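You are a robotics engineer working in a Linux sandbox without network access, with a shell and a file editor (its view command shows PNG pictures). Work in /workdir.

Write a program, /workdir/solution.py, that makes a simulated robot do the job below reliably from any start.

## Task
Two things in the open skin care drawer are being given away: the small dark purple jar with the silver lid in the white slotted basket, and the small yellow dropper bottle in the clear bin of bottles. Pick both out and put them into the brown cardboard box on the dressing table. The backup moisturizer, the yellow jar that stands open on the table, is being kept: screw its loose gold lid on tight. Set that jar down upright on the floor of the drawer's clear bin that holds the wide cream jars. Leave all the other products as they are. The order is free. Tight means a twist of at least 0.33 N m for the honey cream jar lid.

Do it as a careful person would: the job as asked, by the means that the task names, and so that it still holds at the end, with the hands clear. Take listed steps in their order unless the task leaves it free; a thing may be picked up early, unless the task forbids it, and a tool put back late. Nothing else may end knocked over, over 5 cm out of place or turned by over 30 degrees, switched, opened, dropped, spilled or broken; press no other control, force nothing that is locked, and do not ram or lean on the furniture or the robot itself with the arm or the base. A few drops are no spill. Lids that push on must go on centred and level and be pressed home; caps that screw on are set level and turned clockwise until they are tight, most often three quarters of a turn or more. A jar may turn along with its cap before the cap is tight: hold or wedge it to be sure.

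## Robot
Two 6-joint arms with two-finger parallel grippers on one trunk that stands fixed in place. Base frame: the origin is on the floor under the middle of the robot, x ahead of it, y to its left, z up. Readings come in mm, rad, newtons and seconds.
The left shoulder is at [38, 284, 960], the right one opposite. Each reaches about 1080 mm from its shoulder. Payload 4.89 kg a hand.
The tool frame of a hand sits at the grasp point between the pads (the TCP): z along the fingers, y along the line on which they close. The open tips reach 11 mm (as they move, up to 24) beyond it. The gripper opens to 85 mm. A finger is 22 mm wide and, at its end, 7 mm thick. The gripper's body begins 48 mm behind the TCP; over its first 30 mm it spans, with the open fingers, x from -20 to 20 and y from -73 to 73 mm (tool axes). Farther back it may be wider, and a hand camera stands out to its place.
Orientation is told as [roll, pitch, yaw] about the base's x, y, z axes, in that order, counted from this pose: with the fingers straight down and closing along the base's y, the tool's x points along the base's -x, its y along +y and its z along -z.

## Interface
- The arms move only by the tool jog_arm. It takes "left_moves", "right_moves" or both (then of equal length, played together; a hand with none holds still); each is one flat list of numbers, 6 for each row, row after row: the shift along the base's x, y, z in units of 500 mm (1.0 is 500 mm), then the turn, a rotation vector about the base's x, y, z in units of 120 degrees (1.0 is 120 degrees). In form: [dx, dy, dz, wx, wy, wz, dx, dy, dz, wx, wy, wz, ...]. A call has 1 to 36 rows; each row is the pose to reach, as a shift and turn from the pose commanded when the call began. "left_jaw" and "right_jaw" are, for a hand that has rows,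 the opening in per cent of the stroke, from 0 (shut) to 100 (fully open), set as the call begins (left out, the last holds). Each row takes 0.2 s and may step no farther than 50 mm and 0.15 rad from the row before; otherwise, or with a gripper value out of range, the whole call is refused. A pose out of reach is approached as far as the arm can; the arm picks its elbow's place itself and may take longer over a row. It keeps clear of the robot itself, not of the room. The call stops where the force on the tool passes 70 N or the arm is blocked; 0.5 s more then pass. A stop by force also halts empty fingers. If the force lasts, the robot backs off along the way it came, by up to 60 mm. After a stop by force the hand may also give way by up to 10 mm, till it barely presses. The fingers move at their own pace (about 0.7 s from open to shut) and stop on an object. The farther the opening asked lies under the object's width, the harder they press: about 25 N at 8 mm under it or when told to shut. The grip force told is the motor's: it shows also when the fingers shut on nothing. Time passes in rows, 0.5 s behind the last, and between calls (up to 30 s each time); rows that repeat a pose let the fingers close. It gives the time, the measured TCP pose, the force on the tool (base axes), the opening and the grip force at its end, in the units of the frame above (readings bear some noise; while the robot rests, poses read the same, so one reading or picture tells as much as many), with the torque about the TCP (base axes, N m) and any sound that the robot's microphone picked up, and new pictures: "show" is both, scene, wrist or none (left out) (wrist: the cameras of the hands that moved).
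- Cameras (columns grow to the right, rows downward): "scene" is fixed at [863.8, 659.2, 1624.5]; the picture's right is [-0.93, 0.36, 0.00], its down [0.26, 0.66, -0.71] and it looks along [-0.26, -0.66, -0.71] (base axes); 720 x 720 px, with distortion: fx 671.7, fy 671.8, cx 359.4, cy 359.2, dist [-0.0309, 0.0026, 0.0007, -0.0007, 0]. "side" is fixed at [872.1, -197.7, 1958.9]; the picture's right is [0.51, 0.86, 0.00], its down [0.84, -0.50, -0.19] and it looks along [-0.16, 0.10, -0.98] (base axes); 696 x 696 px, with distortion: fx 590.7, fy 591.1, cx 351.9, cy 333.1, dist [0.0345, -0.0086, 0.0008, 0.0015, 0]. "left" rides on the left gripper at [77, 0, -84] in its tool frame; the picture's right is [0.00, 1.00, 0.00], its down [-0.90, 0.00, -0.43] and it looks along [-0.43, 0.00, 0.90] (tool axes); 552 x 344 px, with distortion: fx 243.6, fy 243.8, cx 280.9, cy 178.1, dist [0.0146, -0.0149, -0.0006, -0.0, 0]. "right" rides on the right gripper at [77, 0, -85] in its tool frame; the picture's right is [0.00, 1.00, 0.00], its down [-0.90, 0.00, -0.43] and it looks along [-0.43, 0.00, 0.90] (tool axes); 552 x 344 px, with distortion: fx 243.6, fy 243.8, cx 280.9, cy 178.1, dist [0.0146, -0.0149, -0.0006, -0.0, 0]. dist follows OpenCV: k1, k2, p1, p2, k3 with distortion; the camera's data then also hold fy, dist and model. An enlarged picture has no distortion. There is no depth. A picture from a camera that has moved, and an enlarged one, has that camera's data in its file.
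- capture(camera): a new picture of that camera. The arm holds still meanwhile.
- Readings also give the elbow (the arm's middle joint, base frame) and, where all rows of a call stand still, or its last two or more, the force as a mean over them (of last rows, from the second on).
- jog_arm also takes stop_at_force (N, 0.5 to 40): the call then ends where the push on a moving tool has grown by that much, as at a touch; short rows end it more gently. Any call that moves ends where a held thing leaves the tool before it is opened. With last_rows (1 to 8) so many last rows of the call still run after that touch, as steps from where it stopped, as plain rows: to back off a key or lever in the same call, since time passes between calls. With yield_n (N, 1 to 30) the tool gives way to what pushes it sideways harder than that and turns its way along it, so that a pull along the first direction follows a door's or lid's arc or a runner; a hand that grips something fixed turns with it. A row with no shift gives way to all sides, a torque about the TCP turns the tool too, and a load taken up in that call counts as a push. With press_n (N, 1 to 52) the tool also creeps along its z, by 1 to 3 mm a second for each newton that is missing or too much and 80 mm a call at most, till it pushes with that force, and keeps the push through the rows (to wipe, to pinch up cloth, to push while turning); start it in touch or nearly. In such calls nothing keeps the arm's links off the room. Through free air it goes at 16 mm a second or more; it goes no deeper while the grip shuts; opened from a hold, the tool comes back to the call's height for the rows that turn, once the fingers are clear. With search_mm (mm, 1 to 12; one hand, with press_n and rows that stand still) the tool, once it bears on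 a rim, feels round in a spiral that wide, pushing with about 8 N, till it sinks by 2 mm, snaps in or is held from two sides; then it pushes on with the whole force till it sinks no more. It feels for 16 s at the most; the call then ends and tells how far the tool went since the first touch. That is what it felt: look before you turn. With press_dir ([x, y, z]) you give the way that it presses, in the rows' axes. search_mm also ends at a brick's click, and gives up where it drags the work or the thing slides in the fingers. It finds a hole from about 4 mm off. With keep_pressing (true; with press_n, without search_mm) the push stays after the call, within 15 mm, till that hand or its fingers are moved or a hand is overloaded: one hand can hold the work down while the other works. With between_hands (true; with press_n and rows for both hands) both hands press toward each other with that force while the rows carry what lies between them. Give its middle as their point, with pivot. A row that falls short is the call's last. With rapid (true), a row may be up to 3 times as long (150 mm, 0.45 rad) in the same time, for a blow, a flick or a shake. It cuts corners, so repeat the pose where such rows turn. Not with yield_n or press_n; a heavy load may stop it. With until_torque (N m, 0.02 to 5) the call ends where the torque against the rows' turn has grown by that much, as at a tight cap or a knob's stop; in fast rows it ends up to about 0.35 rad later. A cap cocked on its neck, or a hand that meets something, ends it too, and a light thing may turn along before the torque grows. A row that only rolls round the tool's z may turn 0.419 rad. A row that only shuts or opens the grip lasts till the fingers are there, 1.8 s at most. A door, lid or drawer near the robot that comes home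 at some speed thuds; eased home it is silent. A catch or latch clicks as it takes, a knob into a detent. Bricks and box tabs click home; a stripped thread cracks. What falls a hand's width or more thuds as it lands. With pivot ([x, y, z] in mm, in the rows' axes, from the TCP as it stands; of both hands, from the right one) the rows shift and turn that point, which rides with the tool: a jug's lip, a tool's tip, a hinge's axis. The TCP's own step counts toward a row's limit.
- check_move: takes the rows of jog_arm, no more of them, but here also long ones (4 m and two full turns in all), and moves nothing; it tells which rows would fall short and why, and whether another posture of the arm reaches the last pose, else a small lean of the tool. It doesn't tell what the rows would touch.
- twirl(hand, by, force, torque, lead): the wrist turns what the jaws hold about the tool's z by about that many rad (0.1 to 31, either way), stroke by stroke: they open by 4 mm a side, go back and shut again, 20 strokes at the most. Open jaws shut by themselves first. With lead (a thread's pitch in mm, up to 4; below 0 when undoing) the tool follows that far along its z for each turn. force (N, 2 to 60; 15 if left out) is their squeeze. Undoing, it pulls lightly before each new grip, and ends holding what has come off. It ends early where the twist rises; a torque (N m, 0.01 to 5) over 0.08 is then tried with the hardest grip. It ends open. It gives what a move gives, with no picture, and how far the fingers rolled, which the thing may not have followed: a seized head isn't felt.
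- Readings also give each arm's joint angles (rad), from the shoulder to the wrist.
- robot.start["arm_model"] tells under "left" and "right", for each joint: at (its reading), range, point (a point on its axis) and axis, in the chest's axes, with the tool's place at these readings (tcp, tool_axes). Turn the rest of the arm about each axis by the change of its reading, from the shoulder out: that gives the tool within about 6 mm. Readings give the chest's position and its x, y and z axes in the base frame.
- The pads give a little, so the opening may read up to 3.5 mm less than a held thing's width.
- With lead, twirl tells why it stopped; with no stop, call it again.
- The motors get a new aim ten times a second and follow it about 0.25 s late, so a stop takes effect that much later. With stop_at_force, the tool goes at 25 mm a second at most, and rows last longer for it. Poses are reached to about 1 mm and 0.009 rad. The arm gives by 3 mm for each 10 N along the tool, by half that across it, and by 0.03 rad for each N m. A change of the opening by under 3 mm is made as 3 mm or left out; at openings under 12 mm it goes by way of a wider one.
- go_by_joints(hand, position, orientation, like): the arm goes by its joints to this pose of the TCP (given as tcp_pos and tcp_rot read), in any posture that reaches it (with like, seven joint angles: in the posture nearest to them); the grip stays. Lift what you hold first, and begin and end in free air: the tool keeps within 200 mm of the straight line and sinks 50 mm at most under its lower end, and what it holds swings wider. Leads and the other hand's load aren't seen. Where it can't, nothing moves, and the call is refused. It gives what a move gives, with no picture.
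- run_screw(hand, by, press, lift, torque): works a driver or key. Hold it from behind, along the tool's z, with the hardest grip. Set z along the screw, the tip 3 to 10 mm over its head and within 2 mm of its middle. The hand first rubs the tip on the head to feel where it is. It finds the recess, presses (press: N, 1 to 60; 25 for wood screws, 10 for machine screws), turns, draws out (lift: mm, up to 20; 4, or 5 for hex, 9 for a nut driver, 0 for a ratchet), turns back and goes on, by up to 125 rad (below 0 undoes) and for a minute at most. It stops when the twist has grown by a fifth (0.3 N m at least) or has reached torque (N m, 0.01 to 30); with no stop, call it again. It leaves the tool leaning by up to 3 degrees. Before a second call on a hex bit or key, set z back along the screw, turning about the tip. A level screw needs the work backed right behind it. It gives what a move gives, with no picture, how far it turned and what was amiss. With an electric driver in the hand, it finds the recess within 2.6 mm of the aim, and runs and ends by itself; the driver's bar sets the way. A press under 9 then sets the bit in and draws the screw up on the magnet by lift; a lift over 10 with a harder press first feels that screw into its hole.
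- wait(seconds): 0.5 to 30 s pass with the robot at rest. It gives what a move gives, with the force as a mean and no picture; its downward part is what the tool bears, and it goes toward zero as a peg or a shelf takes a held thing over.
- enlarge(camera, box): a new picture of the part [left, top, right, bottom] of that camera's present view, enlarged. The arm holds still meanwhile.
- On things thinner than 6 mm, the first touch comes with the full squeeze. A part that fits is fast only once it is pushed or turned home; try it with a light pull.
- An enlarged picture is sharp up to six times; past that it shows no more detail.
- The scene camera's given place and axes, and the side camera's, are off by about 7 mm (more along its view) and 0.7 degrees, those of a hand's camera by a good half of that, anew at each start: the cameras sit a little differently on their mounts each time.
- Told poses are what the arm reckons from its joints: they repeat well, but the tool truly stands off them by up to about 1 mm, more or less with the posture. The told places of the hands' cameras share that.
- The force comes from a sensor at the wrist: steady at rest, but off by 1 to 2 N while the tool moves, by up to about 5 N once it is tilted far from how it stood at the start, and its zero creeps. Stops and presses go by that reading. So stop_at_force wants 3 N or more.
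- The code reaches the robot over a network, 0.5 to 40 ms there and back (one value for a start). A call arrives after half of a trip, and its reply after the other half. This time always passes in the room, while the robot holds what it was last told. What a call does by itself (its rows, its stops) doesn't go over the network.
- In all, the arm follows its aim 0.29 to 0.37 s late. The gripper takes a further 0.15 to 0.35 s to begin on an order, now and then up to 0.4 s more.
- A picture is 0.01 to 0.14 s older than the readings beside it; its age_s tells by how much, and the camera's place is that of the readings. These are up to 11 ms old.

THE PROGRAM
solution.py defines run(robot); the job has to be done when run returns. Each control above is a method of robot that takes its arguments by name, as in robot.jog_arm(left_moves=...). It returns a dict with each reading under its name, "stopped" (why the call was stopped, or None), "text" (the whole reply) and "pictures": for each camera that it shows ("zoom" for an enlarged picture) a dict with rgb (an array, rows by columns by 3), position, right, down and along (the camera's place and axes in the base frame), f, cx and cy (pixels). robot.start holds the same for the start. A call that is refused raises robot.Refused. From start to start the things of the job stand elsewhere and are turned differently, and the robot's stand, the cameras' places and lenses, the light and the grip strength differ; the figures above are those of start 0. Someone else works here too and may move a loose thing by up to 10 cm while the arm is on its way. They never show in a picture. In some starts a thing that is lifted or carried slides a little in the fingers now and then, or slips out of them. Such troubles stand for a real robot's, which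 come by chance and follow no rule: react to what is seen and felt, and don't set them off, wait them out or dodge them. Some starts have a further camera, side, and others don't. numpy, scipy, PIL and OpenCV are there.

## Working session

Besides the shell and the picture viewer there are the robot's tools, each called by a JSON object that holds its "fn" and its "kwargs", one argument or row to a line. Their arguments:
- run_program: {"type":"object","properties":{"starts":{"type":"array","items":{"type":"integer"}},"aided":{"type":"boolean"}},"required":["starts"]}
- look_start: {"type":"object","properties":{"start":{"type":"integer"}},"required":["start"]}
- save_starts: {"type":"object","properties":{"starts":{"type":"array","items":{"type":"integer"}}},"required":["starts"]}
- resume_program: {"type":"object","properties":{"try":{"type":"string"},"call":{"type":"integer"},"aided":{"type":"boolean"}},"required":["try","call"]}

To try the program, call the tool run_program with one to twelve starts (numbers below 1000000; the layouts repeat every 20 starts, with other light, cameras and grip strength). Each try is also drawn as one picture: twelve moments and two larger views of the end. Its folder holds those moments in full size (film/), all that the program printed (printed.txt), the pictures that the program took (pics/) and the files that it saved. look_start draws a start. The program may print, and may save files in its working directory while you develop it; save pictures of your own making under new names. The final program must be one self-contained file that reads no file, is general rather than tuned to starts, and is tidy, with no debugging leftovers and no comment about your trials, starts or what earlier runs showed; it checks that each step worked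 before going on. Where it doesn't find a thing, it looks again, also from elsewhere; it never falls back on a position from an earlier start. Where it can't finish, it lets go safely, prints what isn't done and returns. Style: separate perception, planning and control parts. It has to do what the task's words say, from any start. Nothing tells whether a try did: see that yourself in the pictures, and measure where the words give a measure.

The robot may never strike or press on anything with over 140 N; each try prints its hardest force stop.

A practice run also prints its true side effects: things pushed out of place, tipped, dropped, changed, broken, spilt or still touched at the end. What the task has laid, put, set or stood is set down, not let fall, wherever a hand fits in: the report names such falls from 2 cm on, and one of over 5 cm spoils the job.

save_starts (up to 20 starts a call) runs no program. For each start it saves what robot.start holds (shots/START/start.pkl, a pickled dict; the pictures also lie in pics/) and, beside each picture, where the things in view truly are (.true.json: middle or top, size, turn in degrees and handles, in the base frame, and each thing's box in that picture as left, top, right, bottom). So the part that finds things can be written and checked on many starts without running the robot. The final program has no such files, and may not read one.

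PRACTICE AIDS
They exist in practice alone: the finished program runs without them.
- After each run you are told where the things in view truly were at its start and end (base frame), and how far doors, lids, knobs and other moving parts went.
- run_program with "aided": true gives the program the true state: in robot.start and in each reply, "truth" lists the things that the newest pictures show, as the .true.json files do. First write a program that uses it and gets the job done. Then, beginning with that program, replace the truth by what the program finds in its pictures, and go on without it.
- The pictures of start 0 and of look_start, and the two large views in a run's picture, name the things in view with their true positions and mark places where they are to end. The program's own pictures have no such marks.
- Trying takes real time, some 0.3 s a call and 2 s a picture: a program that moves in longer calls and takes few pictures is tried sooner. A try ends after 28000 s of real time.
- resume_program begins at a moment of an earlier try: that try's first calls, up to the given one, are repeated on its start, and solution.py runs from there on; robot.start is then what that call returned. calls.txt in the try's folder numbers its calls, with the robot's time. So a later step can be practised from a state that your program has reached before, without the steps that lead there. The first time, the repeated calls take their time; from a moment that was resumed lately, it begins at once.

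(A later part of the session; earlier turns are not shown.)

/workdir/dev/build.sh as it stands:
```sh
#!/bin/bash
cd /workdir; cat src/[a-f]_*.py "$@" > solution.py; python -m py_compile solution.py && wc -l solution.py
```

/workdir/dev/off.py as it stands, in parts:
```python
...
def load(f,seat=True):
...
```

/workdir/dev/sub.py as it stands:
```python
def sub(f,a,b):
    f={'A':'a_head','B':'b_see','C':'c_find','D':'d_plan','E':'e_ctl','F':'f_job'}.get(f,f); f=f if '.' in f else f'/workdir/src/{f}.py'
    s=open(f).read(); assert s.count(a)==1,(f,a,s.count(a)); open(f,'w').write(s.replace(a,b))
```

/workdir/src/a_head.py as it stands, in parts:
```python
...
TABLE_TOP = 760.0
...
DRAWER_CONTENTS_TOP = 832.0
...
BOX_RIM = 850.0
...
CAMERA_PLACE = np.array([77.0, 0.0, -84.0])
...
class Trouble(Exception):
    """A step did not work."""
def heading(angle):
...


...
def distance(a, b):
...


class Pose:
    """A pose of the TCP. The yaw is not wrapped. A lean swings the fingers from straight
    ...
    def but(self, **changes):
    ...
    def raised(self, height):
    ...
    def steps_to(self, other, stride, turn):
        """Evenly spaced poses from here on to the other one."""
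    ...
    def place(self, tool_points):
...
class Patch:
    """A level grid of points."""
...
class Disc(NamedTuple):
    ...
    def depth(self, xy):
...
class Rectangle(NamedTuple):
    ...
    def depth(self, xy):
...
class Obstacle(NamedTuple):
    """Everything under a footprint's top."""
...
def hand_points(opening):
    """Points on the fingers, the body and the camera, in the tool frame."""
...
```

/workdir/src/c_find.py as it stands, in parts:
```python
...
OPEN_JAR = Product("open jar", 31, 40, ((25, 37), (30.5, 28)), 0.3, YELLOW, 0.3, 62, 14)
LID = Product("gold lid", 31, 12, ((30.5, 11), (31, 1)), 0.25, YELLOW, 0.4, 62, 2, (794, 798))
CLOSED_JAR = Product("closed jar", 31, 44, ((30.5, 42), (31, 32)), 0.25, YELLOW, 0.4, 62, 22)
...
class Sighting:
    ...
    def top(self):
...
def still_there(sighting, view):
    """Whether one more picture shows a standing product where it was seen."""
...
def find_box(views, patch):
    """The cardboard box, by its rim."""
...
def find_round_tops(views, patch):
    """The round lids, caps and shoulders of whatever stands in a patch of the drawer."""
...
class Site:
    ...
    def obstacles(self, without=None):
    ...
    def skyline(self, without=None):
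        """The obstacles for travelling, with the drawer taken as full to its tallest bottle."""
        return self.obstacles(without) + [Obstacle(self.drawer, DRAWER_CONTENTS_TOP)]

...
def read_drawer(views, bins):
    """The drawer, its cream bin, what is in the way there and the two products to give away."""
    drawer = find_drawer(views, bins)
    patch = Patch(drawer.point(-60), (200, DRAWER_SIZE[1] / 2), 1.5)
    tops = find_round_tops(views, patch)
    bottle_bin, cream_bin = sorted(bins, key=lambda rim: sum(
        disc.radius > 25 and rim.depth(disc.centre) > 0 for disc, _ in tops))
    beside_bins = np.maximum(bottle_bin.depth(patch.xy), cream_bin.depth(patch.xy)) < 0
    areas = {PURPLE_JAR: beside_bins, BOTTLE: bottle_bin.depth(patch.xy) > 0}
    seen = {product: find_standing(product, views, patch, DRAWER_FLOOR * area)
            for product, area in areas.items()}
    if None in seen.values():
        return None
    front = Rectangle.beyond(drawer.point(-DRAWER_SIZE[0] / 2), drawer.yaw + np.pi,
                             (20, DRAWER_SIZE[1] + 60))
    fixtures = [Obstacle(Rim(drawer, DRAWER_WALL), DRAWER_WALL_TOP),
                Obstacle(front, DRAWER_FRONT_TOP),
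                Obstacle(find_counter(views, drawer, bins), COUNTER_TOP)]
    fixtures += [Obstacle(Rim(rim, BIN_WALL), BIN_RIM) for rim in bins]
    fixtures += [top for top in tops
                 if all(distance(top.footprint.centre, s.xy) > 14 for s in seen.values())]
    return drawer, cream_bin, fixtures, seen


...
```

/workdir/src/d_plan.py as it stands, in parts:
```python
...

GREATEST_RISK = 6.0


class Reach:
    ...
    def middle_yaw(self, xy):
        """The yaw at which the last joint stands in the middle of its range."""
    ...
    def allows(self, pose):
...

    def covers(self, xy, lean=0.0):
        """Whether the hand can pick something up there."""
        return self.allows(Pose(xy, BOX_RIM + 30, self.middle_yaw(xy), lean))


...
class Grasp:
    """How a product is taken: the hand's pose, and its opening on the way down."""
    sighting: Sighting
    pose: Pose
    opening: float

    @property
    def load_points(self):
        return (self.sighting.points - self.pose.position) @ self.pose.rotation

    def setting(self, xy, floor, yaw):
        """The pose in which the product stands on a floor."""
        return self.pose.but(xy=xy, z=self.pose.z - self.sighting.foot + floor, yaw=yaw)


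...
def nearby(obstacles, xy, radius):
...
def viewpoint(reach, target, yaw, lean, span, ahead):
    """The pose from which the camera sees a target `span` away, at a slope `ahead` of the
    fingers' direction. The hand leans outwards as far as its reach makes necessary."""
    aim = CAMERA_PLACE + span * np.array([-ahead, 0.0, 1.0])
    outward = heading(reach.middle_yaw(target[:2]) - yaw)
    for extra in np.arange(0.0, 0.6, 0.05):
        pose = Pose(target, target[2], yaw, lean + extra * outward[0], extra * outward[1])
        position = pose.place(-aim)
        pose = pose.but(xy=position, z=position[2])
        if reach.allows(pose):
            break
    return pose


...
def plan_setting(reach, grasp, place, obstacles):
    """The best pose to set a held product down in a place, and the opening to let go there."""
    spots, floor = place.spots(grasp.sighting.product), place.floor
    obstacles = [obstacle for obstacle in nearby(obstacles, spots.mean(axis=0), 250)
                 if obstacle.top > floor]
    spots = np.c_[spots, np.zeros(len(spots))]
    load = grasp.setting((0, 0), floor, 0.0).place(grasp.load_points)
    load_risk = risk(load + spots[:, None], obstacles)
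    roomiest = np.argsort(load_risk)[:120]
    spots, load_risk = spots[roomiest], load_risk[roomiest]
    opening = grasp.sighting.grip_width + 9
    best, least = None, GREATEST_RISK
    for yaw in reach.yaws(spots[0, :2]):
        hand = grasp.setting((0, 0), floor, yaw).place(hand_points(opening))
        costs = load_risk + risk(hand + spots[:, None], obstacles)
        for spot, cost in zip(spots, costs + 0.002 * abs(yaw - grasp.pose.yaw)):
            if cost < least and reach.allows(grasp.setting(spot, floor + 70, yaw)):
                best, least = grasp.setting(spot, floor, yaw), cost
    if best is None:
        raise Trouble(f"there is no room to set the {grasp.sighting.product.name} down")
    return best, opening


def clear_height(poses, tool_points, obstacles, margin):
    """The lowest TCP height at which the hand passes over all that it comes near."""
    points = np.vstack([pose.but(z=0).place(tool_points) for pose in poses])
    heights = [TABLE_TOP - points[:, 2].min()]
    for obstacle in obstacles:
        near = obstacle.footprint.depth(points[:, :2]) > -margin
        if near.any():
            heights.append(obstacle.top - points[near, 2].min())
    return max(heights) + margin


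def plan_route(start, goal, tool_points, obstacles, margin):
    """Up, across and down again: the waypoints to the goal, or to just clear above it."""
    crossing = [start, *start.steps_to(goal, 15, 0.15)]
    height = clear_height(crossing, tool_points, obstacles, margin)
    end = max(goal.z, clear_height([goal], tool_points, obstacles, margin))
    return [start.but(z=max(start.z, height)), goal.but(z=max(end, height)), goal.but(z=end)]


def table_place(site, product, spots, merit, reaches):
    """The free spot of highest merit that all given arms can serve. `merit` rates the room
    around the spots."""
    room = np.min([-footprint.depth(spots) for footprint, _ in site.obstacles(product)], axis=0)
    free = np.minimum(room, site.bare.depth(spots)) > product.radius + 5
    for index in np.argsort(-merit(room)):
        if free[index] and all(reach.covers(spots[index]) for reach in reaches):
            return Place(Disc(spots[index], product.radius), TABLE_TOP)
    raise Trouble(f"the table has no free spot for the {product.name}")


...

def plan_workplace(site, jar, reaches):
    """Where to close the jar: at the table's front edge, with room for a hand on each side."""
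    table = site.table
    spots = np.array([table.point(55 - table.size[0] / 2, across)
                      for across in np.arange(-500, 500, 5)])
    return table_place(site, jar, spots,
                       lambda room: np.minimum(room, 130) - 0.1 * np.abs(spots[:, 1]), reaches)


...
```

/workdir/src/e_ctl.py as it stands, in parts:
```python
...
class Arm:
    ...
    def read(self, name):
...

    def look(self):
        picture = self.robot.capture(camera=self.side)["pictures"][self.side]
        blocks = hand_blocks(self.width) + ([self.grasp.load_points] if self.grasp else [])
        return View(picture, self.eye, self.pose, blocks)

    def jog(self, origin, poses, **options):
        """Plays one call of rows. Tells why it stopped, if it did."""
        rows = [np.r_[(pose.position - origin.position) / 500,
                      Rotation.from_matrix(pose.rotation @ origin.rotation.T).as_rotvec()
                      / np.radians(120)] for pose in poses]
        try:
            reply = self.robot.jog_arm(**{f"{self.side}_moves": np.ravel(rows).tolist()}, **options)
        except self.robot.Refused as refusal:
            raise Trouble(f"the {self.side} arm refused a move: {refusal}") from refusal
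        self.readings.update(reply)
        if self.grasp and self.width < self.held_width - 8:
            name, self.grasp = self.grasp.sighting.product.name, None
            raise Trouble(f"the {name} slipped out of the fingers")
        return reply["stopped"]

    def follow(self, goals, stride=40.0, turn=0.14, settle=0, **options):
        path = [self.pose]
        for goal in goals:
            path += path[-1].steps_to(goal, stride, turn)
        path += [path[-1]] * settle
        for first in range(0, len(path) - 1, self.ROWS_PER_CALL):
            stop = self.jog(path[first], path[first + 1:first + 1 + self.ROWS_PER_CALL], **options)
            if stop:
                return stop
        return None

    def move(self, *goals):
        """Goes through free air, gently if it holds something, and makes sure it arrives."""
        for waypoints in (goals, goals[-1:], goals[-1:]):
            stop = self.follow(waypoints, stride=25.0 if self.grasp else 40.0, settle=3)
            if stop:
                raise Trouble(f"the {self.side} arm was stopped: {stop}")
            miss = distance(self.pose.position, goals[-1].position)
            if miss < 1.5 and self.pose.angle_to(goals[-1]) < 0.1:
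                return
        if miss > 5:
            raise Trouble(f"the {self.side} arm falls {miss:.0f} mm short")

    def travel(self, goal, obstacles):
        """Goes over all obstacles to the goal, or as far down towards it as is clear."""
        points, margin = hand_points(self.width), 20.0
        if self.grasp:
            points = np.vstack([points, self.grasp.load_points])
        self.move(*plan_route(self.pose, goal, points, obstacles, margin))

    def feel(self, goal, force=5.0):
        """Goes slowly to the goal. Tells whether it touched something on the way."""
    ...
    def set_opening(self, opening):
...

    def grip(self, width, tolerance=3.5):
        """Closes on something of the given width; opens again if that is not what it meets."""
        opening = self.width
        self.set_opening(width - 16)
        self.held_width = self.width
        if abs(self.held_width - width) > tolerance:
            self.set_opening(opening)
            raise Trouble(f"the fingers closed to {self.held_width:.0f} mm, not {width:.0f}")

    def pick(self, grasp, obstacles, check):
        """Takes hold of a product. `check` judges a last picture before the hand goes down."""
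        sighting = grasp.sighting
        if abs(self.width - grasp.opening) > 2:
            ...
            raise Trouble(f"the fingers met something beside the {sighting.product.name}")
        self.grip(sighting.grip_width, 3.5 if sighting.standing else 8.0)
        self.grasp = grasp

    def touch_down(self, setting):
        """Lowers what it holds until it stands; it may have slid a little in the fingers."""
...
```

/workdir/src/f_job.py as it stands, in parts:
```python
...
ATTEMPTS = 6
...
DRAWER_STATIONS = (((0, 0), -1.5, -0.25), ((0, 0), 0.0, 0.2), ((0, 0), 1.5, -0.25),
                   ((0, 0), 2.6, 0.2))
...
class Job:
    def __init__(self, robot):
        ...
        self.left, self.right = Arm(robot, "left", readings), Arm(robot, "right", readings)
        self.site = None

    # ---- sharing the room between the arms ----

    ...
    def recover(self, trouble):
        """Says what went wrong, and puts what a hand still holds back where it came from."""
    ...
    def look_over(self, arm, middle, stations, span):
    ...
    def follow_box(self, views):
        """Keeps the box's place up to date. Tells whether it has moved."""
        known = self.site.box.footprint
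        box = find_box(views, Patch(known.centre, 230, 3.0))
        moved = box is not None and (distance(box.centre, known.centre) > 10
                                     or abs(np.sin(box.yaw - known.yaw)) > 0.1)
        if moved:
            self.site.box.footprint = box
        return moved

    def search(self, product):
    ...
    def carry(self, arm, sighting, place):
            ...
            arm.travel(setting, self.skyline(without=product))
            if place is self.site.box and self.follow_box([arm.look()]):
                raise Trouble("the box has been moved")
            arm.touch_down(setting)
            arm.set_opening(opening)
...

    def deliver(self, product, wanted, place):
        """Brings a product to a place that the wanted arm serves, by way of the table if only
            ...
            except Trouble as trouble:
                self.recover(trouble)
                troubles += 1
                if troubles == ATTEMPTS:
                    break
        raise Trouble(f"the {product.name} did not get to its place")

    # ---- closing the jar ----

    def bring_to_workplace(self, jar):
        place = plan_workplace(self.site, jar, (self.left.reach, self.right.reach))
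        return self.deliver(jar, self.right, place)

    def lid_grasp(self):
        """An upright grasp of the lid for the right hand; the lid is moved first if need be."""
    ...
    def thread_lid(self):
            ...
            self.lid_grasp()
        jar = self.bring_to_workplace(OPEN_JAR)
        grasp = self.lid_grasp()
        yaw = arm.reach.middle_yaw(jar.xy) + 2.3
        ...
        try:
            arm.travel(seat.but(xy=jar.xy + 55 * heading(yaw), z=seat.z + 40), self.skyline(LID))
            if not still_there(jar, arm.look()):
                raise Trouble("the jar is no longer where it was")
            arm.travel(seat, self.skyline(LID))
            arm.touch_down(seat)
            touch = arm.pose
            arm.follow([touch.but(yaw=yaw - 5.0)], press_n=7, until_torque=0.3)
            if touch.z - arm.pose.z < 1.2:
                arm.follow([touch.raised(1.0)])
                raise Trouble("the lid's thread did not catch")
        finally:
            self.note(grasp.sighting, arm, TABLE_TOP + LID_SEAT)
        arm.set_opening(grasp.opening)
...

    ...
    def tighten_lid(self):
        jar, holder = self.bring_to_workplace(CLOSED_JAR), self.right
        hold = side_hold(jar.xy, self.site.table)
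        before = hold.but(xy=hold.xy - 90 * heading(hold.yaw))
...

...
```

View /workdir/dev/a.png

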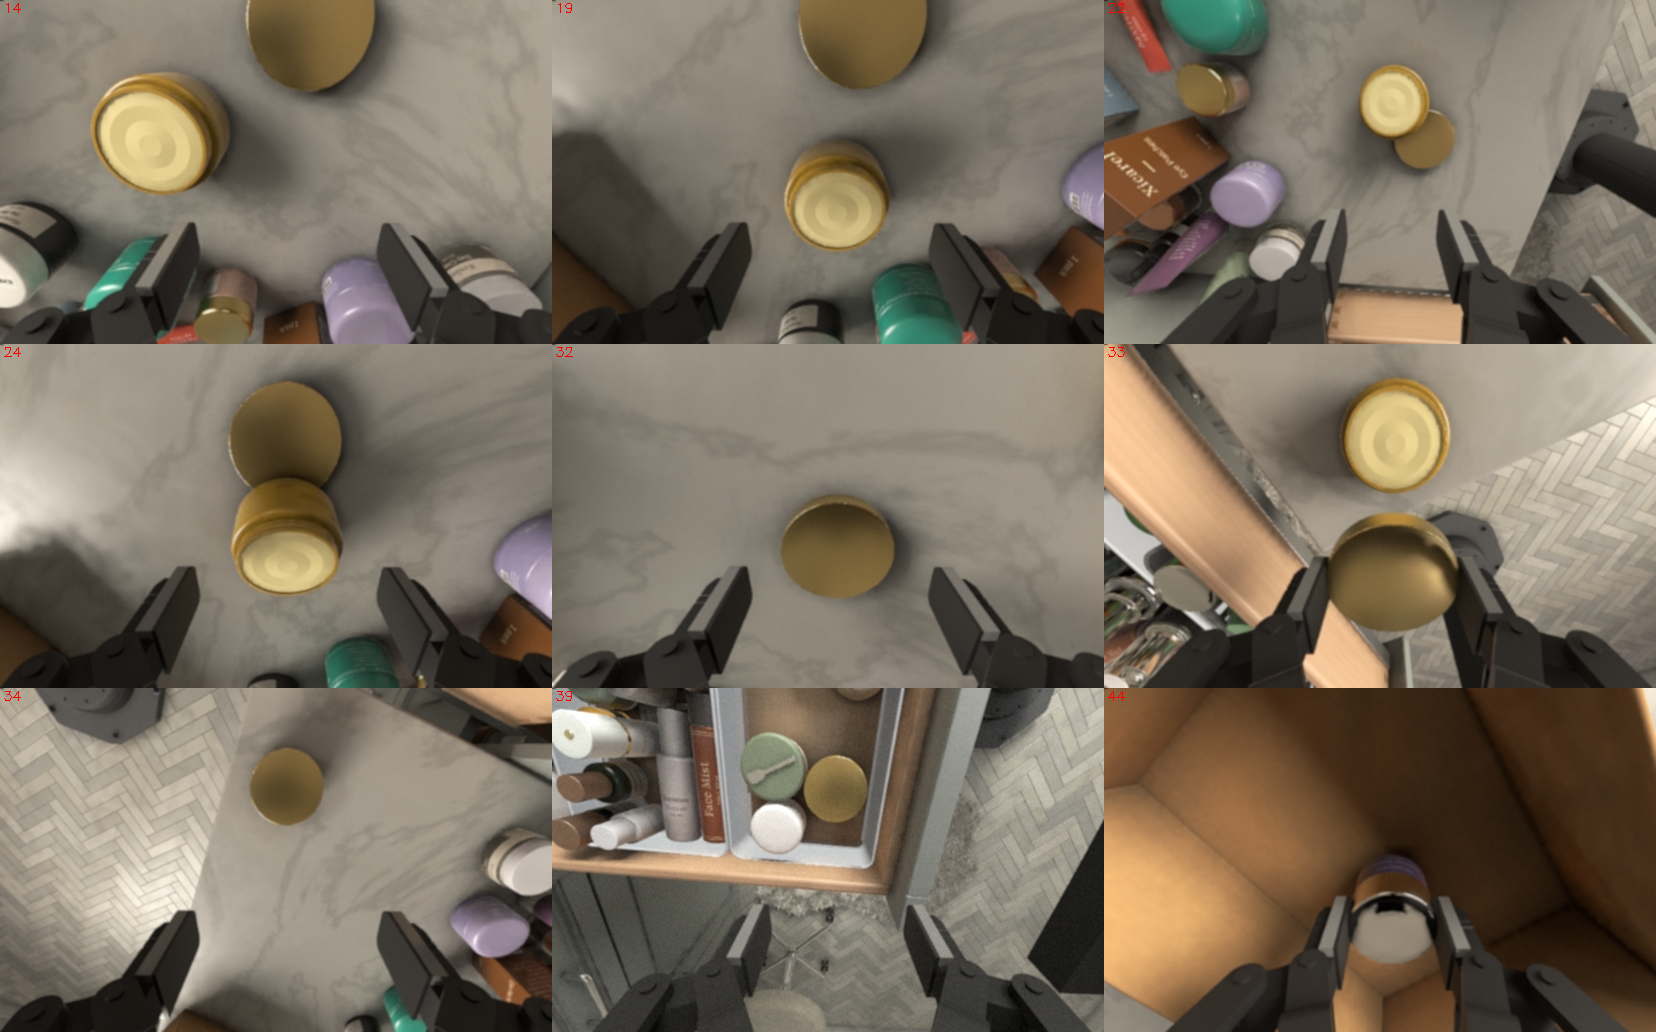

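```bash
cd /workdir && python - <<'E'
exec(open('dev/sub.py').read())
sub('D','''    def covers(self, xy, lean=0.0):''','''    def within(self, pose):
        """The pose, drawn towards the shoulder as far as it lies out of reach."""
        inward = -heading(self.middle_yaw(pose.xy))
        nearer = (pose.but(xy=pose.xy + shift * inward) for shift in range(0, 400, 2))
        return next(filter(self.allows, nearer), pose)

    def covers(self, xy, lean=0.0):''')
sub('D','''    fingers' direction. The hand leans outwards as far as its reach makes necessary."""
    aim = CAMERA_PLACE + span * np.array([-ahead, 0.0, 1.0])
    outward = heading(reach.middle_yaw(target[:2]) - yaw)
    for extra in np.arange(0.0, 0.6, 0.05):
        pose = Pose(target, target[2], yaw, lean + extra * outward[0], extra * outward[1])
        position = pose.place(-aim)
        pose = pose.but(xy=position, z=position[2])
        if reach.allows(pose):
            break
    return pose
''','''    fingers' direction, or the nearest pose within reach."""
    aim = CAMERA_PLACE + span * np.array([-ahead, 0.0, 1.0])
    position = Pose(target, target[2], yaw, lean).place(-aim)
    return reach.within(Pose(position, position[2], yaw, lean))
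''')
sub('E','''            path += path[-1].steps_to(goal, stride, turn)
''','''            path += map(self.reach.within, path[-1].steps_to(goal, stride, turn))
''')
sub('E','def follow(self, goals, stride=40.0,','def follow(self, goals, stride=35.0,')
sub('E','25.0 if self.grasp else 40.0','25.0 if self.grasp else 35.0')
sub('E','''        if self.grasp and self.width < self.held_width - 8:
            name, self.grasp = self.grasp.sighting.product.name, None
            raise Trouble(f"the {name} slipped out of the fingers")
        return reply["stopped"]
''','''        grasp, stop = self.grasp, reply["stopped"]
        if grasp and (self.width < self.held_width - 5 or "left the tool" in (stop or "")):
            self.set_opening(grasp.opening)
            raise Trouble(f"the {grasp.sighting.product.name} slipped out of the fingers")
        return stop
''')
sub('E','def grip(self, width, tolerance=3.5):','def grip(self, width):')
sub('E','self.set_opening(width - 16)','self.set_opening(width - 9)')
sub('E','abs(self.held_width - width) > tolerance','abs(self.held_width - width) > 4.5')
sub('E','self.grip(sighting.grip_width, 3.5 if sighting.standing else 8.0)','self.grip(sighting.grip_width)')
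sub('C','''        """The obstacles for travelling, with the drawer taken as full to its tallest bottle."""
        return self.obstacles(without) + [Obstacle(self.drawer, DRAWER_CONTENTS_TOP)]''','''        """The obstacles for travelling: the drawer and the box count as full."""
        return self.obstacles(without) + [Obstacle(self.drawer, DRAWER_CONTENTS_TOP),
                                          Obstacle(self.box.footprint, BOX_RIM)]''')
sub('F','''            if place is self.site.box and self.follow_box([arm.look()]):
                raise Trouble("the box has been moved")
''','')
sub('C','''    tops = find_round_tops(views, patch)
''','''    tops = [top for top in find_round_tops(views, patch)
            if all(abs(rim.depth(top.footprint.centre)) > top.footprint.radius - 1 for rim in bins)]
''')
sub('D','''    spots, floor = place.spots(grasp.sighting.product), place.floor
''','''    spots, floor = place.spots(grasp.sighting.product), place.floor
    outward = reach.middle_yaw(place.footprint.centre)
    spots = spots[[reach.allows(grasp.setting(spot, floor + 70, outward)) for spot in spots]]
    if len(spots) == 0:
        raise Trouble(f"the place for the {grasp.sighting.product.name} is out of reach")
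''')
E
cat > dev/lidexp.py <<'E'
def dev_run(robot):
    job = Job(robot); arm = job.right; arm.held_width = arm.width
    r = robot.capture(camera='right'); tr = {t['name']: t for t in r['truth']}
    jar = np.array(tr['honey cream jar']['centre'][:2]); yaw = arm.pose.yaw
    out = []
    for off in [(0,0),(1,0),(-1,0),(0,1),(0,-1),(2,0),(-2,0),(0,2),(0,-2),(3,0),(0,3),(-3,0),(0,-3),(0,0)]:
        arm.move(Pose(jar + off, 826, yaw))
        arm.feel(Pose(jar + off, 807, yaw)); p = arm.pose
        r = robot.capture(camera='right'); tr = {t['name']: t for t in r['truth']}
        j2 = np.array(tr['honey cream jar']['centre'][:2])
        print(off, p.xy - jar, p.z, j2 - jar, tr['honey cream jar lid']['centre'], tr['honey cream jar lid']['tilt']); jar = j2
        arm.move(p.but(z=826))
E
dev/build.sh dev/tail.py dev/lidexp.py; sed -n '86,92p' runs/015_start3/calls.txt | cut -c1-150
python - <<'E'
import pickle
D,T,e=pickle.load(open('/workdir/runs/015_start3/data.pkl','rb'))
for k in T:
    if 'plump' in k or 'barrier' in k or 'neck' in k or 'cream bin' in k or 'honey' in k: print(T[k])
E
```

```text
1469 solution.py
86 196.1 s jog_arm
87 201.9 s jog_arm
88 202.0 s capture
89 204.2 s jog_arm
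90 206.0 s jog_arm
91 213.9 s jog_arm
92 215.7 s jog_arm
{'name': 'honey cream jar', 'centre': [489.0, 321.0, 753.0], 'size': [62.0, 61.0, 40.0], 'yaw': -10.0, 'tilt': 0, 'foot_top_z': [733.0, 773.0]}
{'name': 'cream bin', 'top': [518.0, 285.0, 734.0], 'size': [217.0, 143.0], 'yaw': -90.0}
{'name': 'neck cream jar lid', 'centre': [477.0, 210.0, 790.0], 'size': [59.0, 59.0, 16.0], 'yaw': -90.0, 'tilt': 0, 'foot_top_z': [782.0, 798.0]}
{'name': 'barrier cream jar lid', 'centre': [546.0, 365.0, 776.0], 'size': [53.0, 53.0, 17.0], 'yaw': -90.0, 'tilt': 0, 'foot_top_z': [767.0, 784.0]}
{'name': 'plumping cream jar lid', 'centre': [550.0, 306.0, 771.0], 'size': [60.0, 60.0, 17.0], 'yaw': -90.0, 'tilt': 0, 'foot_top_z': [762.0, 779.0]}
{'name': 'barrier cream jar', 'centre': [546.0, 365.0, 757.0], 'size': [52.0, 51.0, 47.0], 'yaw': -90.0, 'tilt': 0, 'foot_top_z': [733.0, 780.0]}
{'name': 'plumping cream jar', 'centre': [550.0, 306.0, 755.0], 'size': [58.0, 57.0, 42.0], 'yaw': -90.0, 'tilt': 0, 'foot_top_z': [733.0, 776.0]}
{'name': 'honey cream jar lid', 'centre': [489.0, 321.0, 771.0], 'size': [62.0, 62.0, 12.0], 'yaw': -140.0, 'tilt': 0, 'foot_top_z': [765.0, 777.0]}
{'name': 'neck cream jar', 'centre': [477.0, 210.0, 764.0], 'size': [58.0, 57.0, 62.0], 'yaw': -90.0, 'tilt': 0, 'foot_top_z': [733.0, 795.0]}
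```

{"fn": "resume_program", "kwargs": {
  "try": "015_start3",
  "call": 88,
  "aided": true
}}

```text
start 3: the program ran to its end; ended at 264 s after 57 calls; force stops 0; side effects: spare/cap is still touched; picture: runs/016_start3/film.png
truly, at the start (base frame, mm): retinol cream jar middle [657.0, 129.0, 779.0], turned 0.0 degrees; give-away box middle [739.0, -546.0, 805.0], turned -18.0 degrees; glow oil bottle middle [717.0, 288.0, 757.0], turned -90.0 degrees; honey cream jar middle [871.0, -181.0, 780.0], turned -176.0 degrees; cream bin top [518.0, 285.0, 734.0], turned -90.0 degrees; rose lotion bottle cap middle [569.0, 196.0, 807.0], turned -90.0 degrees; renewing serum bottle dropper middle [622.0, 197.0, 786.0], turned -90.0 degrees; vitamin serum bottle cap middle [621.0, 233.0, 802.0], turned -90.0 degrees; neck cream jar lid middle [477.0, 210.0, 790.0], turned -90.0 degrees; essence bottle cap middle [665.0, 201.0, 809.0], turned -90.0 degrees; retinol cream jar lid middle [657.0, 129.0, 794.0], turned 0.0 degrees; lip scrub jar lid middle [592.0, 147.0, 775.0], turned 111.0 degrees; peptide serum bottle dropper middle [668.0, 245.0, 783.0], turned -90.0 degrees; rose lotion bottle middle [569.0, 196.0, 768.0], turned -90.0 degrees; day lotion bottle cap middle [681.0, 292.0, 813.0], turned -90.0 degrees; lip scrub jar middle [596.0, 145.0, 763.0], turned 111.0 degrees
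truly, at the end (base frame, mm): retinol cream jar middle [657.0, 129.0, 779.0], turned 0.0 degrees; give-away box middle [739.0, -546.0, 805.0], turned -18.0 degrees; glow oil bottle middle [717.0, 288.0, 757.0], turned -90.0 degrees; honey cream jar middle [679.0, -45.0, 793.0], turned 177.0 degrees; cream bin top [518.0, 285.0, 734.0], turned -90.0 degrees; honey cream jar lid middle [679.0, -45.0, 813.0], turned 56.0 degrees; retinol cream jar lid middle [657.0, 129.0, 794.0], turned 0.0 degrees; eye cream jar lid middle [749.0, 121.0, 756.0], turned -90.0 degrees; lip mask jar lid middle [712.0, 139.0, 764.0], turned -90.0 degrees; eye balm jar lid middle [658.0, 141.0, 753.0], turned -90.0 degrees; lip balm tin lid middle [614.0, 131.0, 746.0], turned -90.0 degrees; lip mask jar middle [712.0, 139.0, 747.0], turned -90.0 degrees; eye balm jar middle [658.0, 141.0, 744.0], turned -90.0 degrees; lip balm tin middle [614.0, 131.0, 740.0], turned -90.0 degrees; long lip serum pen cap middle [555.0, 114.0, 753.0], turned -93.0 degrees; lip scrub jar middle [596.0, 145.0, 763.0], turned 111.0 degrees
(0, 0) [-0.4 -0.3] 814.0 [0. 0.] [677.0, -45.0, 800.0] 0
(1, 0) [1.3 0.1] 813.9 [1. 0.] [679.0, -45.0, 800.0] 0
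(-1, 0) [-1.3 -0.2] 813.8 [-1.  0.] [677.0, -45.0, 800.0] 0
(0, 1) [-0.1  1.2] 813.7 [0. 1.] [677.0, -44.0, 800.0] 0
(0, -1) [ 0.2 -0.9] 813.8 [ 0. -1.] [677.0, -45.0, 800.0] 0
(2, 0) [2.2 0.2] 813.4 [2. 0.] [679.0, -45.0, 800.0] 0
(-2, 0) [-2.  -0.1] 813.5 [-2.  0.] [677.0, -45.0, 800.0] 0
(0, 2) [0.4 2.3] 813.3 [1. 2.] [678.0, -43.0, 800.0] 0
(0, -2) [ 0.5 -2.5] 813.4 [ 1. -2.] [679.0, -45.0, 800.0] 0
(3, 0) [3.2 0.1] 813.1 [3. 0.] [682.0, -45.0, 800.0] 0
(0, 3) [-0.1  2.9] 813.2 [0. 3.] [682.0, -42.0, 800.0] 0
(-3, 0) [-2.9  0. ] 812.9 [-3.  0.] [679.0, -42.0, 800.0] 0
(0, -3) [ 0.1 -3.1] 812.9 [ 0. -3.] [679.0, -45.0, 800.0] 0
(0, 0) [0.1 0.1] 812.9 [0. 0.] [679.0, -45.0, 800.0] 0
```

```bash
cd /workdir && cat > dev/lidexp.py <<'E'
def dev_run(robot):
    job = Job(robot); arm = job.right; arm.held_width = arm.width
    def tru():
        r = robot.capture(camera='right'); tr = {t['name']: t for t in r['truth']}
        return np.array(tr['honey cream jar']['centre']), np.array(tr['honey cream jar lid']['centre']), tr['honey cream jar lid']['tilt'], tr['honey cream jar']['tilt']
    jar = tru()[0][:2]; yaw = arm.pose.yaw
    for off in [(4,0),(0,4),(3,0),(0,3),(-3,0),(0,-3),(2,0),(0,2),(-2,0),(0,-2),(1.3,0),(0,1.3)]:
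        arm.move(Pose(jar + off, 828, yaw))
        arm.feel(Pose(jar + off, 807, yaw)); p = arm.pose; t = tru()
        print(off, p.xy - jar, p.z, t[0][:2] - jar, t[1] - t[0], t[2:], arm.read('wrist_torque')); jar = t[0][:2]
        if p.z < 815.5: break
        arm.move(p.but(z=828))
E
dev/build.sh dev/tail.py dev/lidexp.py
```

```text
1469 solution.py
```

{"fn": "resume_program", "kwargs": {
  "try": "015_start3",
  "call": 88,
  "aided": true
}}

```text
start 3: the program ran to its end; ended at 254 s after 49 calls; force stops 0; side effects: spare/cap is still touched; picture: runs/017_start3/film.png
truly, at the start (base frame, mm): retinol cream jar middle [657.0, 129.0, 779.0], turned 0.0 degrees; give-away box middle [739.0, -546.0, 805.0], turned -18.0 degrees; glow oil bottle middle [717.0, 288.0, 757.0], turned -90.0 degrees; honey cream jar middle [871.0, -181.0, 780.0], turned -176.0 degrees; cream bin top [518.0, 285.0, 734.0], turned -90.0 degrees; rose lotion bottle cap middle [569.0, 196.0, 807.0], turned -90.0 degrees; renewing serum bottle dropper middle [622.0, 197.0, 786.0], turned -90.0 degrees; vitamin serum bottle cap middle [621.0, 233.0, 802.0], turned -90.0 degrees; neck cream jar lid middle [477.0, 210.0, 790.0], turned -90.0 degrees; essence bottle cap middle [665.0, 201.0, 809.0], turned -90.0 degrees; retinol cream jar lid middle [657.0, 129.0, 794.0], turned 0.0 degrees; lip scrub jar lid middle [592.0, 147.0, 775.0], turned 111.0 degrees; peptide serum bottle dropper middle [668.0, 245.0, 783.0], turned -90.0 degrees; rose lotion bottle middle [569.0, 196.0, 768.0], turned -90.0 degrees; day lotion bottle cap middle [681.0, 292.0, 813.0], turned -90.0 degrees; lip scrub jar middle [596.0, 145.0, 763.0], turned 111.0 degrees
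truly, at the end (base frame, mm): retinol cream jar middle [657.0, 129.0, 779.0], turned 0.0 degrees; give-away box middle [739.0, -546.0, 805.0], turned -18.0 degrees; glow oil bottle middle [717.0, 288.0, 757.0], turned -90.0 degrees; honey cream jar middle [677.0, -45.0, 780.0], turned 177.0 degrees; cream bin top [518.0, 285.0, 734.0], turned -90.0 degrees; honey cream jar lid middle [677.0, -44.0, 817.0], turned 55.0 degrees; retinol cream jar lid middle [657.0, 129.0, 794.0], turned 0.0 degrees; eye cream jar lid middle [749.0, 121.0, 756.0], turned -90.0 degrees; lip mask jar lid middle [712.0, 139.0, 764.0], turned -90.0 degrees; eye balm jar lid middle [658.0, 141.0, 753.0], turned -90.0 degrees; lip balm tin lid middle [614.0, 131.0, 746.0], turned -90.0 degrees; lip mask jar middle [712.0, 139.0, 747.0], turned -90.0 degrees; lip balm tin middle [614.0, 131.0, 740.0], turned -90.0 degrees; long lip serum pen cap middle [555.0, 114.0, 753.0], turned -93.0 degrees; lip scrub jar middle [596.0, 145.0, 763.0], turned 111.0 degrees; lip scrub jar lid middle [592.0, 147.0, 775.0], turned 111.0 degrees
(4, 0) [ 4.1 -0.2] 819.6 [0. 0.] [ 4.  0. 25.] (1, 0) [ 0.09 -0.03  0.02]
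(0, 4) [-0.1  3.9] 819.0 [0. 0.] [ 0.  4. 25.] (0, 0) [ 0.02 -0.08  0.02]
(3, 0) [3.1 0.4] 818.2 [0. 0.] [ 3.  0. 25.] (4, 0) [ 0.05 -0.02  0.01]
(0, 3) [0.3 3.2] 818.2 [0. 0.] [ 0.  3. 25.] (2, 0) [ 0.   -0.1   0.01]
(-3, 0) [-3.3  0.3] 819.1 [0. 0.] [-3.  0. 26.] (1, 0) [ 0.07 -0.09  0.01]
(0, -3) [-0.8 -3.2] 818.3 [0. 0.] [ 0. -3. 26.] (1, 0) [0.05 0.03 0.  ]
(2, 0) [2.5 0.1] 817.6 [0. 0.] [ 3.  0. 25.] (2, 0) [-0.02 -0.01  0.01]
(0, 2) [-0.6  2. ] 817.8 [0. 0.] [ 0.  2. 25.] (1, 0) [0.05 0.05 0.02]
(-2, 0) [-1.8 -0.1] 817.8 [0. 0.] [-2.  0. 25.] (1, 0) [ 0.01 -0.09  0.01]
(0, -2) [-0.8 -2.2] 817.6 [0. 0.] [ 0. -2. 25.] (0, 0) [-0.02 -0.01  0.02]
(1.3, 0) [2.  0.3] 817.0 [0. 0.] [ 2.  0. 25.] (3, 0) [ 0.05 -0.11  0.02]
(0, 1.3) [-0.2  1.3] 817.8 [0. 0.] [ 0.  2. 26.] (0, 0) [ 0.01 -0.05  0.01]
```

```bash
cd /workdir && cat > dev/lidexp.py <<'E'
def dev_run(robot):
    job = Job(robot); arm = job.right; arm.held_width = arm.width
    def tru():
        r = robot.capture(camera='right'); tr = {t['name']: t for t in r['truth']}
        return np.array(tr['honey cream jar']['centre']), np.array(tr['honey cream jar lid']['centre']), tr['honey cream jar lid']['tilt'], tr['honey cream jar']['tilt']
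    def say(s): t = tru(); print(s, arm.pose.position, '%.2f' % arm.pose.yaw, t[0], t[1] - t[0], t[2:], arm.read('wrist_force'), arm.read('wrist_torque'))
    jar = tru()[0][:2]; yaw = arm.pose.yaw
    arm.move(Pose(jar + [2, 2], 828, yaw)); arm.feel(Pose(jar + [2, 2], 807, yaw)); say('touch')
    arm.follow([arm.pose], settle=2, press_n=8, search_mm=5); print(arm.readings['text'][-420:].split('chest axes')[-1]); say('search')
    p = arm.pose
    arm.follow([p.but(yaw=yaw - 5)], press_n=7, until_torque=0.3); say('spin')
E
dev/build.sh dev/tail.py dev/lidexp.py
```

```text
1468 solution.py
```

{"fn": "resume_program", "kwargs": {
  "try": "015_start3",
  "call": 88,
  "aided": true
}}

```text
start 3: the program ran to its end; ended at 220 s after 8 calls; force stops 0; side effects: spare/cap is still touched; picture: runs/018_start3/film.png
truly, at the start (base frame, mm): retinol cream jar middle [657.0, 129.0, 779.0], turned 0.0 degrees; give-away box middle [739.0, -546.0, 805.0], turned -18.0 degrees; glow oil bottle middle [717.0, 288.0, 757.0], turned -90.0 degrees; honey cream jar middle [871.0, -181.0, 780.0], turned -176.0 degrees; cream bin top [518.0, 285.0, 734.0], turned -90.0 degrees; rose lotion bottle cap middle [569.0, 196.0, 807.0], turned -90.0 degrees; renewing serum bottle dropper middle [622.0, 197.0, 786.0], turned -90.0 degrees; vitamin serum bottle cap middle [621.0, 233.0, 802.0], turned -90.0 degrees; neck cream jar lid middle [477.0, 210.0, 790.0], turned -90.0 degrees; essence bottle cap middle [665.0, 201.0, 809.0], turned -90.0 degrees; retinol cream jar lid middle [657.0, 129.0, 794.0], turned 0.0 degrees; lip scrub jar lid middle [592.0, 147.0, 775.0], turned 111.0 degrees; peptide serum bottle dropper middle [668.0, 245.0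, 783.0], turned -90.0 degrees; rose lotion bottle middle [569.0, 196.0, 768.0], turned -90.0 degrees; day lotion bottle cap middle [681.0, 292.0, 813.0], turned -90.0 degrees; lip scrub jar middle [596.0, 145.0, 763.0], turned 111.0 degrees
truly, at the end (base frame, mm): retinol cream jar middle [657.0, 129.0, 779.0], turned 0.0 degrees; give-away box middle [739.0, -546.0, 805.0], turned -18.0 degrees; glow oil bottle middle [717.0, 288.0, 757.0], turned -90.0 degrees; honey cream jar middle [677.0, -44.0, 780.0], turned 167.0 degrees; cream bin top [518.0, 285.0, 734.0], turned -90.0 degrees; honey cream jar lid middle [676.0, -44.0, 798.0], turned 128.0 degrees; retinol cream jar lid middle [657.0, 129.0, 794.0], turned 0.0 degrees; eye cream jar lid middle [749.0, 121.0, 756.0], turned -90.0 degrees; lip mask jar lid middle [712.0, 139.0, 764.0], turned -90.0 degrees; eye balm jar lid middle [658.0, 141.0, 753.0], turned -90.0 degrees; lip balm tin lid middle [614.0, 131.0, 746.0], turned -90.0 degrees; lip mask jar middle [712.0, 139.0, 747.0], turned -90.0 degrees; lip balm tin middle [614.0, 131.0, 740.0], turned -90.0 degrees; long lip serum pen cap middle [555.0, 114.0, 753.0], turned -93.0 degrees; lip scrub jar middle [596.0, 145.0, 763.0], turned 111.0 degrees; lip scrub jar lid middle [592.0, 147.0, 775.0], turned 111.0 degrees
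touch [679.  -43.6 819.6] 2.66 [677. -45. 780.] [ 2.  1. 25.] (0, 0) [ 0.1 -0.1  0.3] [0.04 0.   0.03]
: [[1.0, 0.0, 0.0001], [0.0, 1.0, 0.0], [-0.0001, 0.0, 1.0]]
stopped in row 3 (right hand): it sank and bears again, or is held from two sides; the commanded pose is now the measured one
search [676.2 -44.3 812.9] 2.66 [676. -44. 780.] [ 0.  0. 20.] (0, 0) [-0.1 -0.4  0.2] [ 0.06 -0.13  0.02]
spin [677.1 -44.6 810.5] -2.33 [677. -44. 780.] [-1.  0. 18.] (0, 0) [-0.8 -1.   6.1] [0.   0.   0.07]
```

```bash
cd /workdir && python - <<'E'
exec(open('dev/sub.py').read())
s=open('src/d_plan.py').read()
a=s.index('def clear_height'); b=s.index('def table_place')
s=s[:a]+'''def clear_height(pose, tool_points, obstacles):
    """The lowest TCP height at which the hand stays over all that it is near."""
    points = pose.but(z=0).place(tool_points)
    heights = [TABLE_TOP - points[:, 2].min()]
    for obstacle in nearby(obstacles, pose.xy, 150):
        near = obstacle.footprint.depth(points[:, :2]) > -TRAVEL_MARGIN
        if near.any():
            heights.append(obstacle.top - points[near, 2].min())
    return max(heights) + TRAVEL_MARGIN


def plan_route(start, goal, tool_points, obstacles, stride):
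    """Waypoints in a low arch over all obstacles, to the goal or to just clear above it."""
    crossing = [start, *start.steps_to(goal, stride, 0.13)]
    clear = [clear_height(pose, tool_points, obstacles) for pose in crossing]
    early = ndimage.maximum_filter1d(clear, 3)
    arch = np.minimum(np.maximum.accumulate(early), np.maximum.accumulate(early[::-1])[::-1])
    return [*(pose.but(z=max(pose.z, height)) for pose, height in zip(crossing, arch)),
            goal.but(z=max(goal.z, clear[-1]))]


'''+s[b:]
s=s.replace('GREATEST_RISK = 6.0\n','GREATEST_RISK = 6.0\nTRAVEL_MARGIN = 20.0\n')
open('src/d_plan.py','w').write(s)
sub('E','''        points, margin = hand_points(self.width), 20.0
''','''        points = hand_points(self.width)
''')
sub('E','obstacles, margin))','obstacles, self.stride - 1))')
sub('E','''    def look(self):''','''    @property
    def stride(self):
        return 25.0 if self.grasp else 35.0

    def look(self):''')
sub('E','def follow(self, goals, stride=35.0, turn=0.14,','def follow(self, goals, turn=0.14,')
sub('E','steps_to(goal, stride, turn)','steps_to(goal, self.stride, turn)')
sub('E','self.follow(waypoints, stride=25.0 if self.grasp else 40.0, settle=3)','self.follow(waypoints, settle=2)')
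sub('F','''        self.site = None

''','''        self.site = self.workplace = None

''')
sub('F','''    def bring_to_workplace(self, jar):
        place = plan_workplace(self.site, jar, (self.left.reach, self.right.reach))
        return self.deliver(jar, self.right, place)

''','')
sub('F','''        jar = self.bring_to_workplace(OPEN_JAR)
''','''        self.workplace = plan_workplace(self.site, (self.left.reach, self.right.reach))
        jar = self.deliver(OPEN_JAR, self.right, self.workplace)
''')
sub('F','''        jar, holder = self.bring_to_workplace(CLOSED_JAR), self.right
''','''        jar, holder = self.deliver(CLOSED_JAR, self.right, self.workplace), self.right
''')
sub('D','def plan_workplace(site, jar, reaches):','def plan_workplace(site, reaches):')
sub('D','table_place(site, jar, spots,','table_place(site, OPEN_JAR, spots,')
sub('F','''            arm.travel(seat.but(xy=jar.xy + 55 * heading(yaw), z=seat.z + 40), self.skyline(LID))
            if not still_there(jar, arm.look()):
                raise Trouble("the jar is no longer where it was")
            arm.travel(seat, self.skyline(LID))
            arm.touch_down(seat)
            touch = arm.pose
            arm.follow([touch.but(yaw=yaw - 5.0)], press_n=7, until_torque=0.3)
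            if touch.z - arm.pose.z < 1.2:
                arm.follow([touch.raised(1.0)])
                raise Trouble("the lid's thread did not catch")
''','''            arm.travel(seat, self.skyline(LID))
            arm.touch_down(seat)
            touch = arm.pose.z
            if touch > seat.z + 2:
                arm.follow([arm.pose], settle=2, press_n=8, search_mm=5)
            arm.follow([arm.pose.but(yaw=yaw - 5.0)], press_n=7, until_torque=0.3)
            if arm.pose.z > max(seat.z + 2, touch - 1.5):
                raise Trouble("the lid did not go down onto its thread")
''')
sub('F','''                self.recover(trouble)
                troubles += 1
                if troubles == ATTEMPTS:
                    break
''','''                self.recover(trouble)
                troubles += 1
                if troubles == ATTEMPTS:
                    break
                if place is self.site.box:
                    self.follow_box(self.look_over(self.right, place.footprint.centre,
                                                   DRAWER_STATIONS[:3], 380))
''')
sub('F','''        """Keeps the box's place up to date. Tells whether it has moved."""
        known = self.site.box.footprint
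        box = find_box(views, Patch(known.centre, 230, 3.0))
        moved = box is not None and (distance(box.centre, known.centre) > 10
                                     or abs(np.sin(box.yaw - known.yaw)) > 0.1)
        if moved:
            self.site.box.footprint = box
        return moved
''','''        """Keeps the box's place up to date."""
        box = self.site.box
        box.footprint = find_box(views, Patch(box.footprint.centre, 230, 3.0)) or box.footprint
''')
E
dev/build.sh dev/tail.py
```

```text
1464 solution.pyTraceback (most recent call last):
  File "<stdin>", line 39, in <module>
  File "<string>", line 3, in sub
AssertionError: ('/workdir/src/e_ctl.py', 'self.follow(waypoints, stride=25.0 if self.grasp else 40.0, settle=3)', 0)
```

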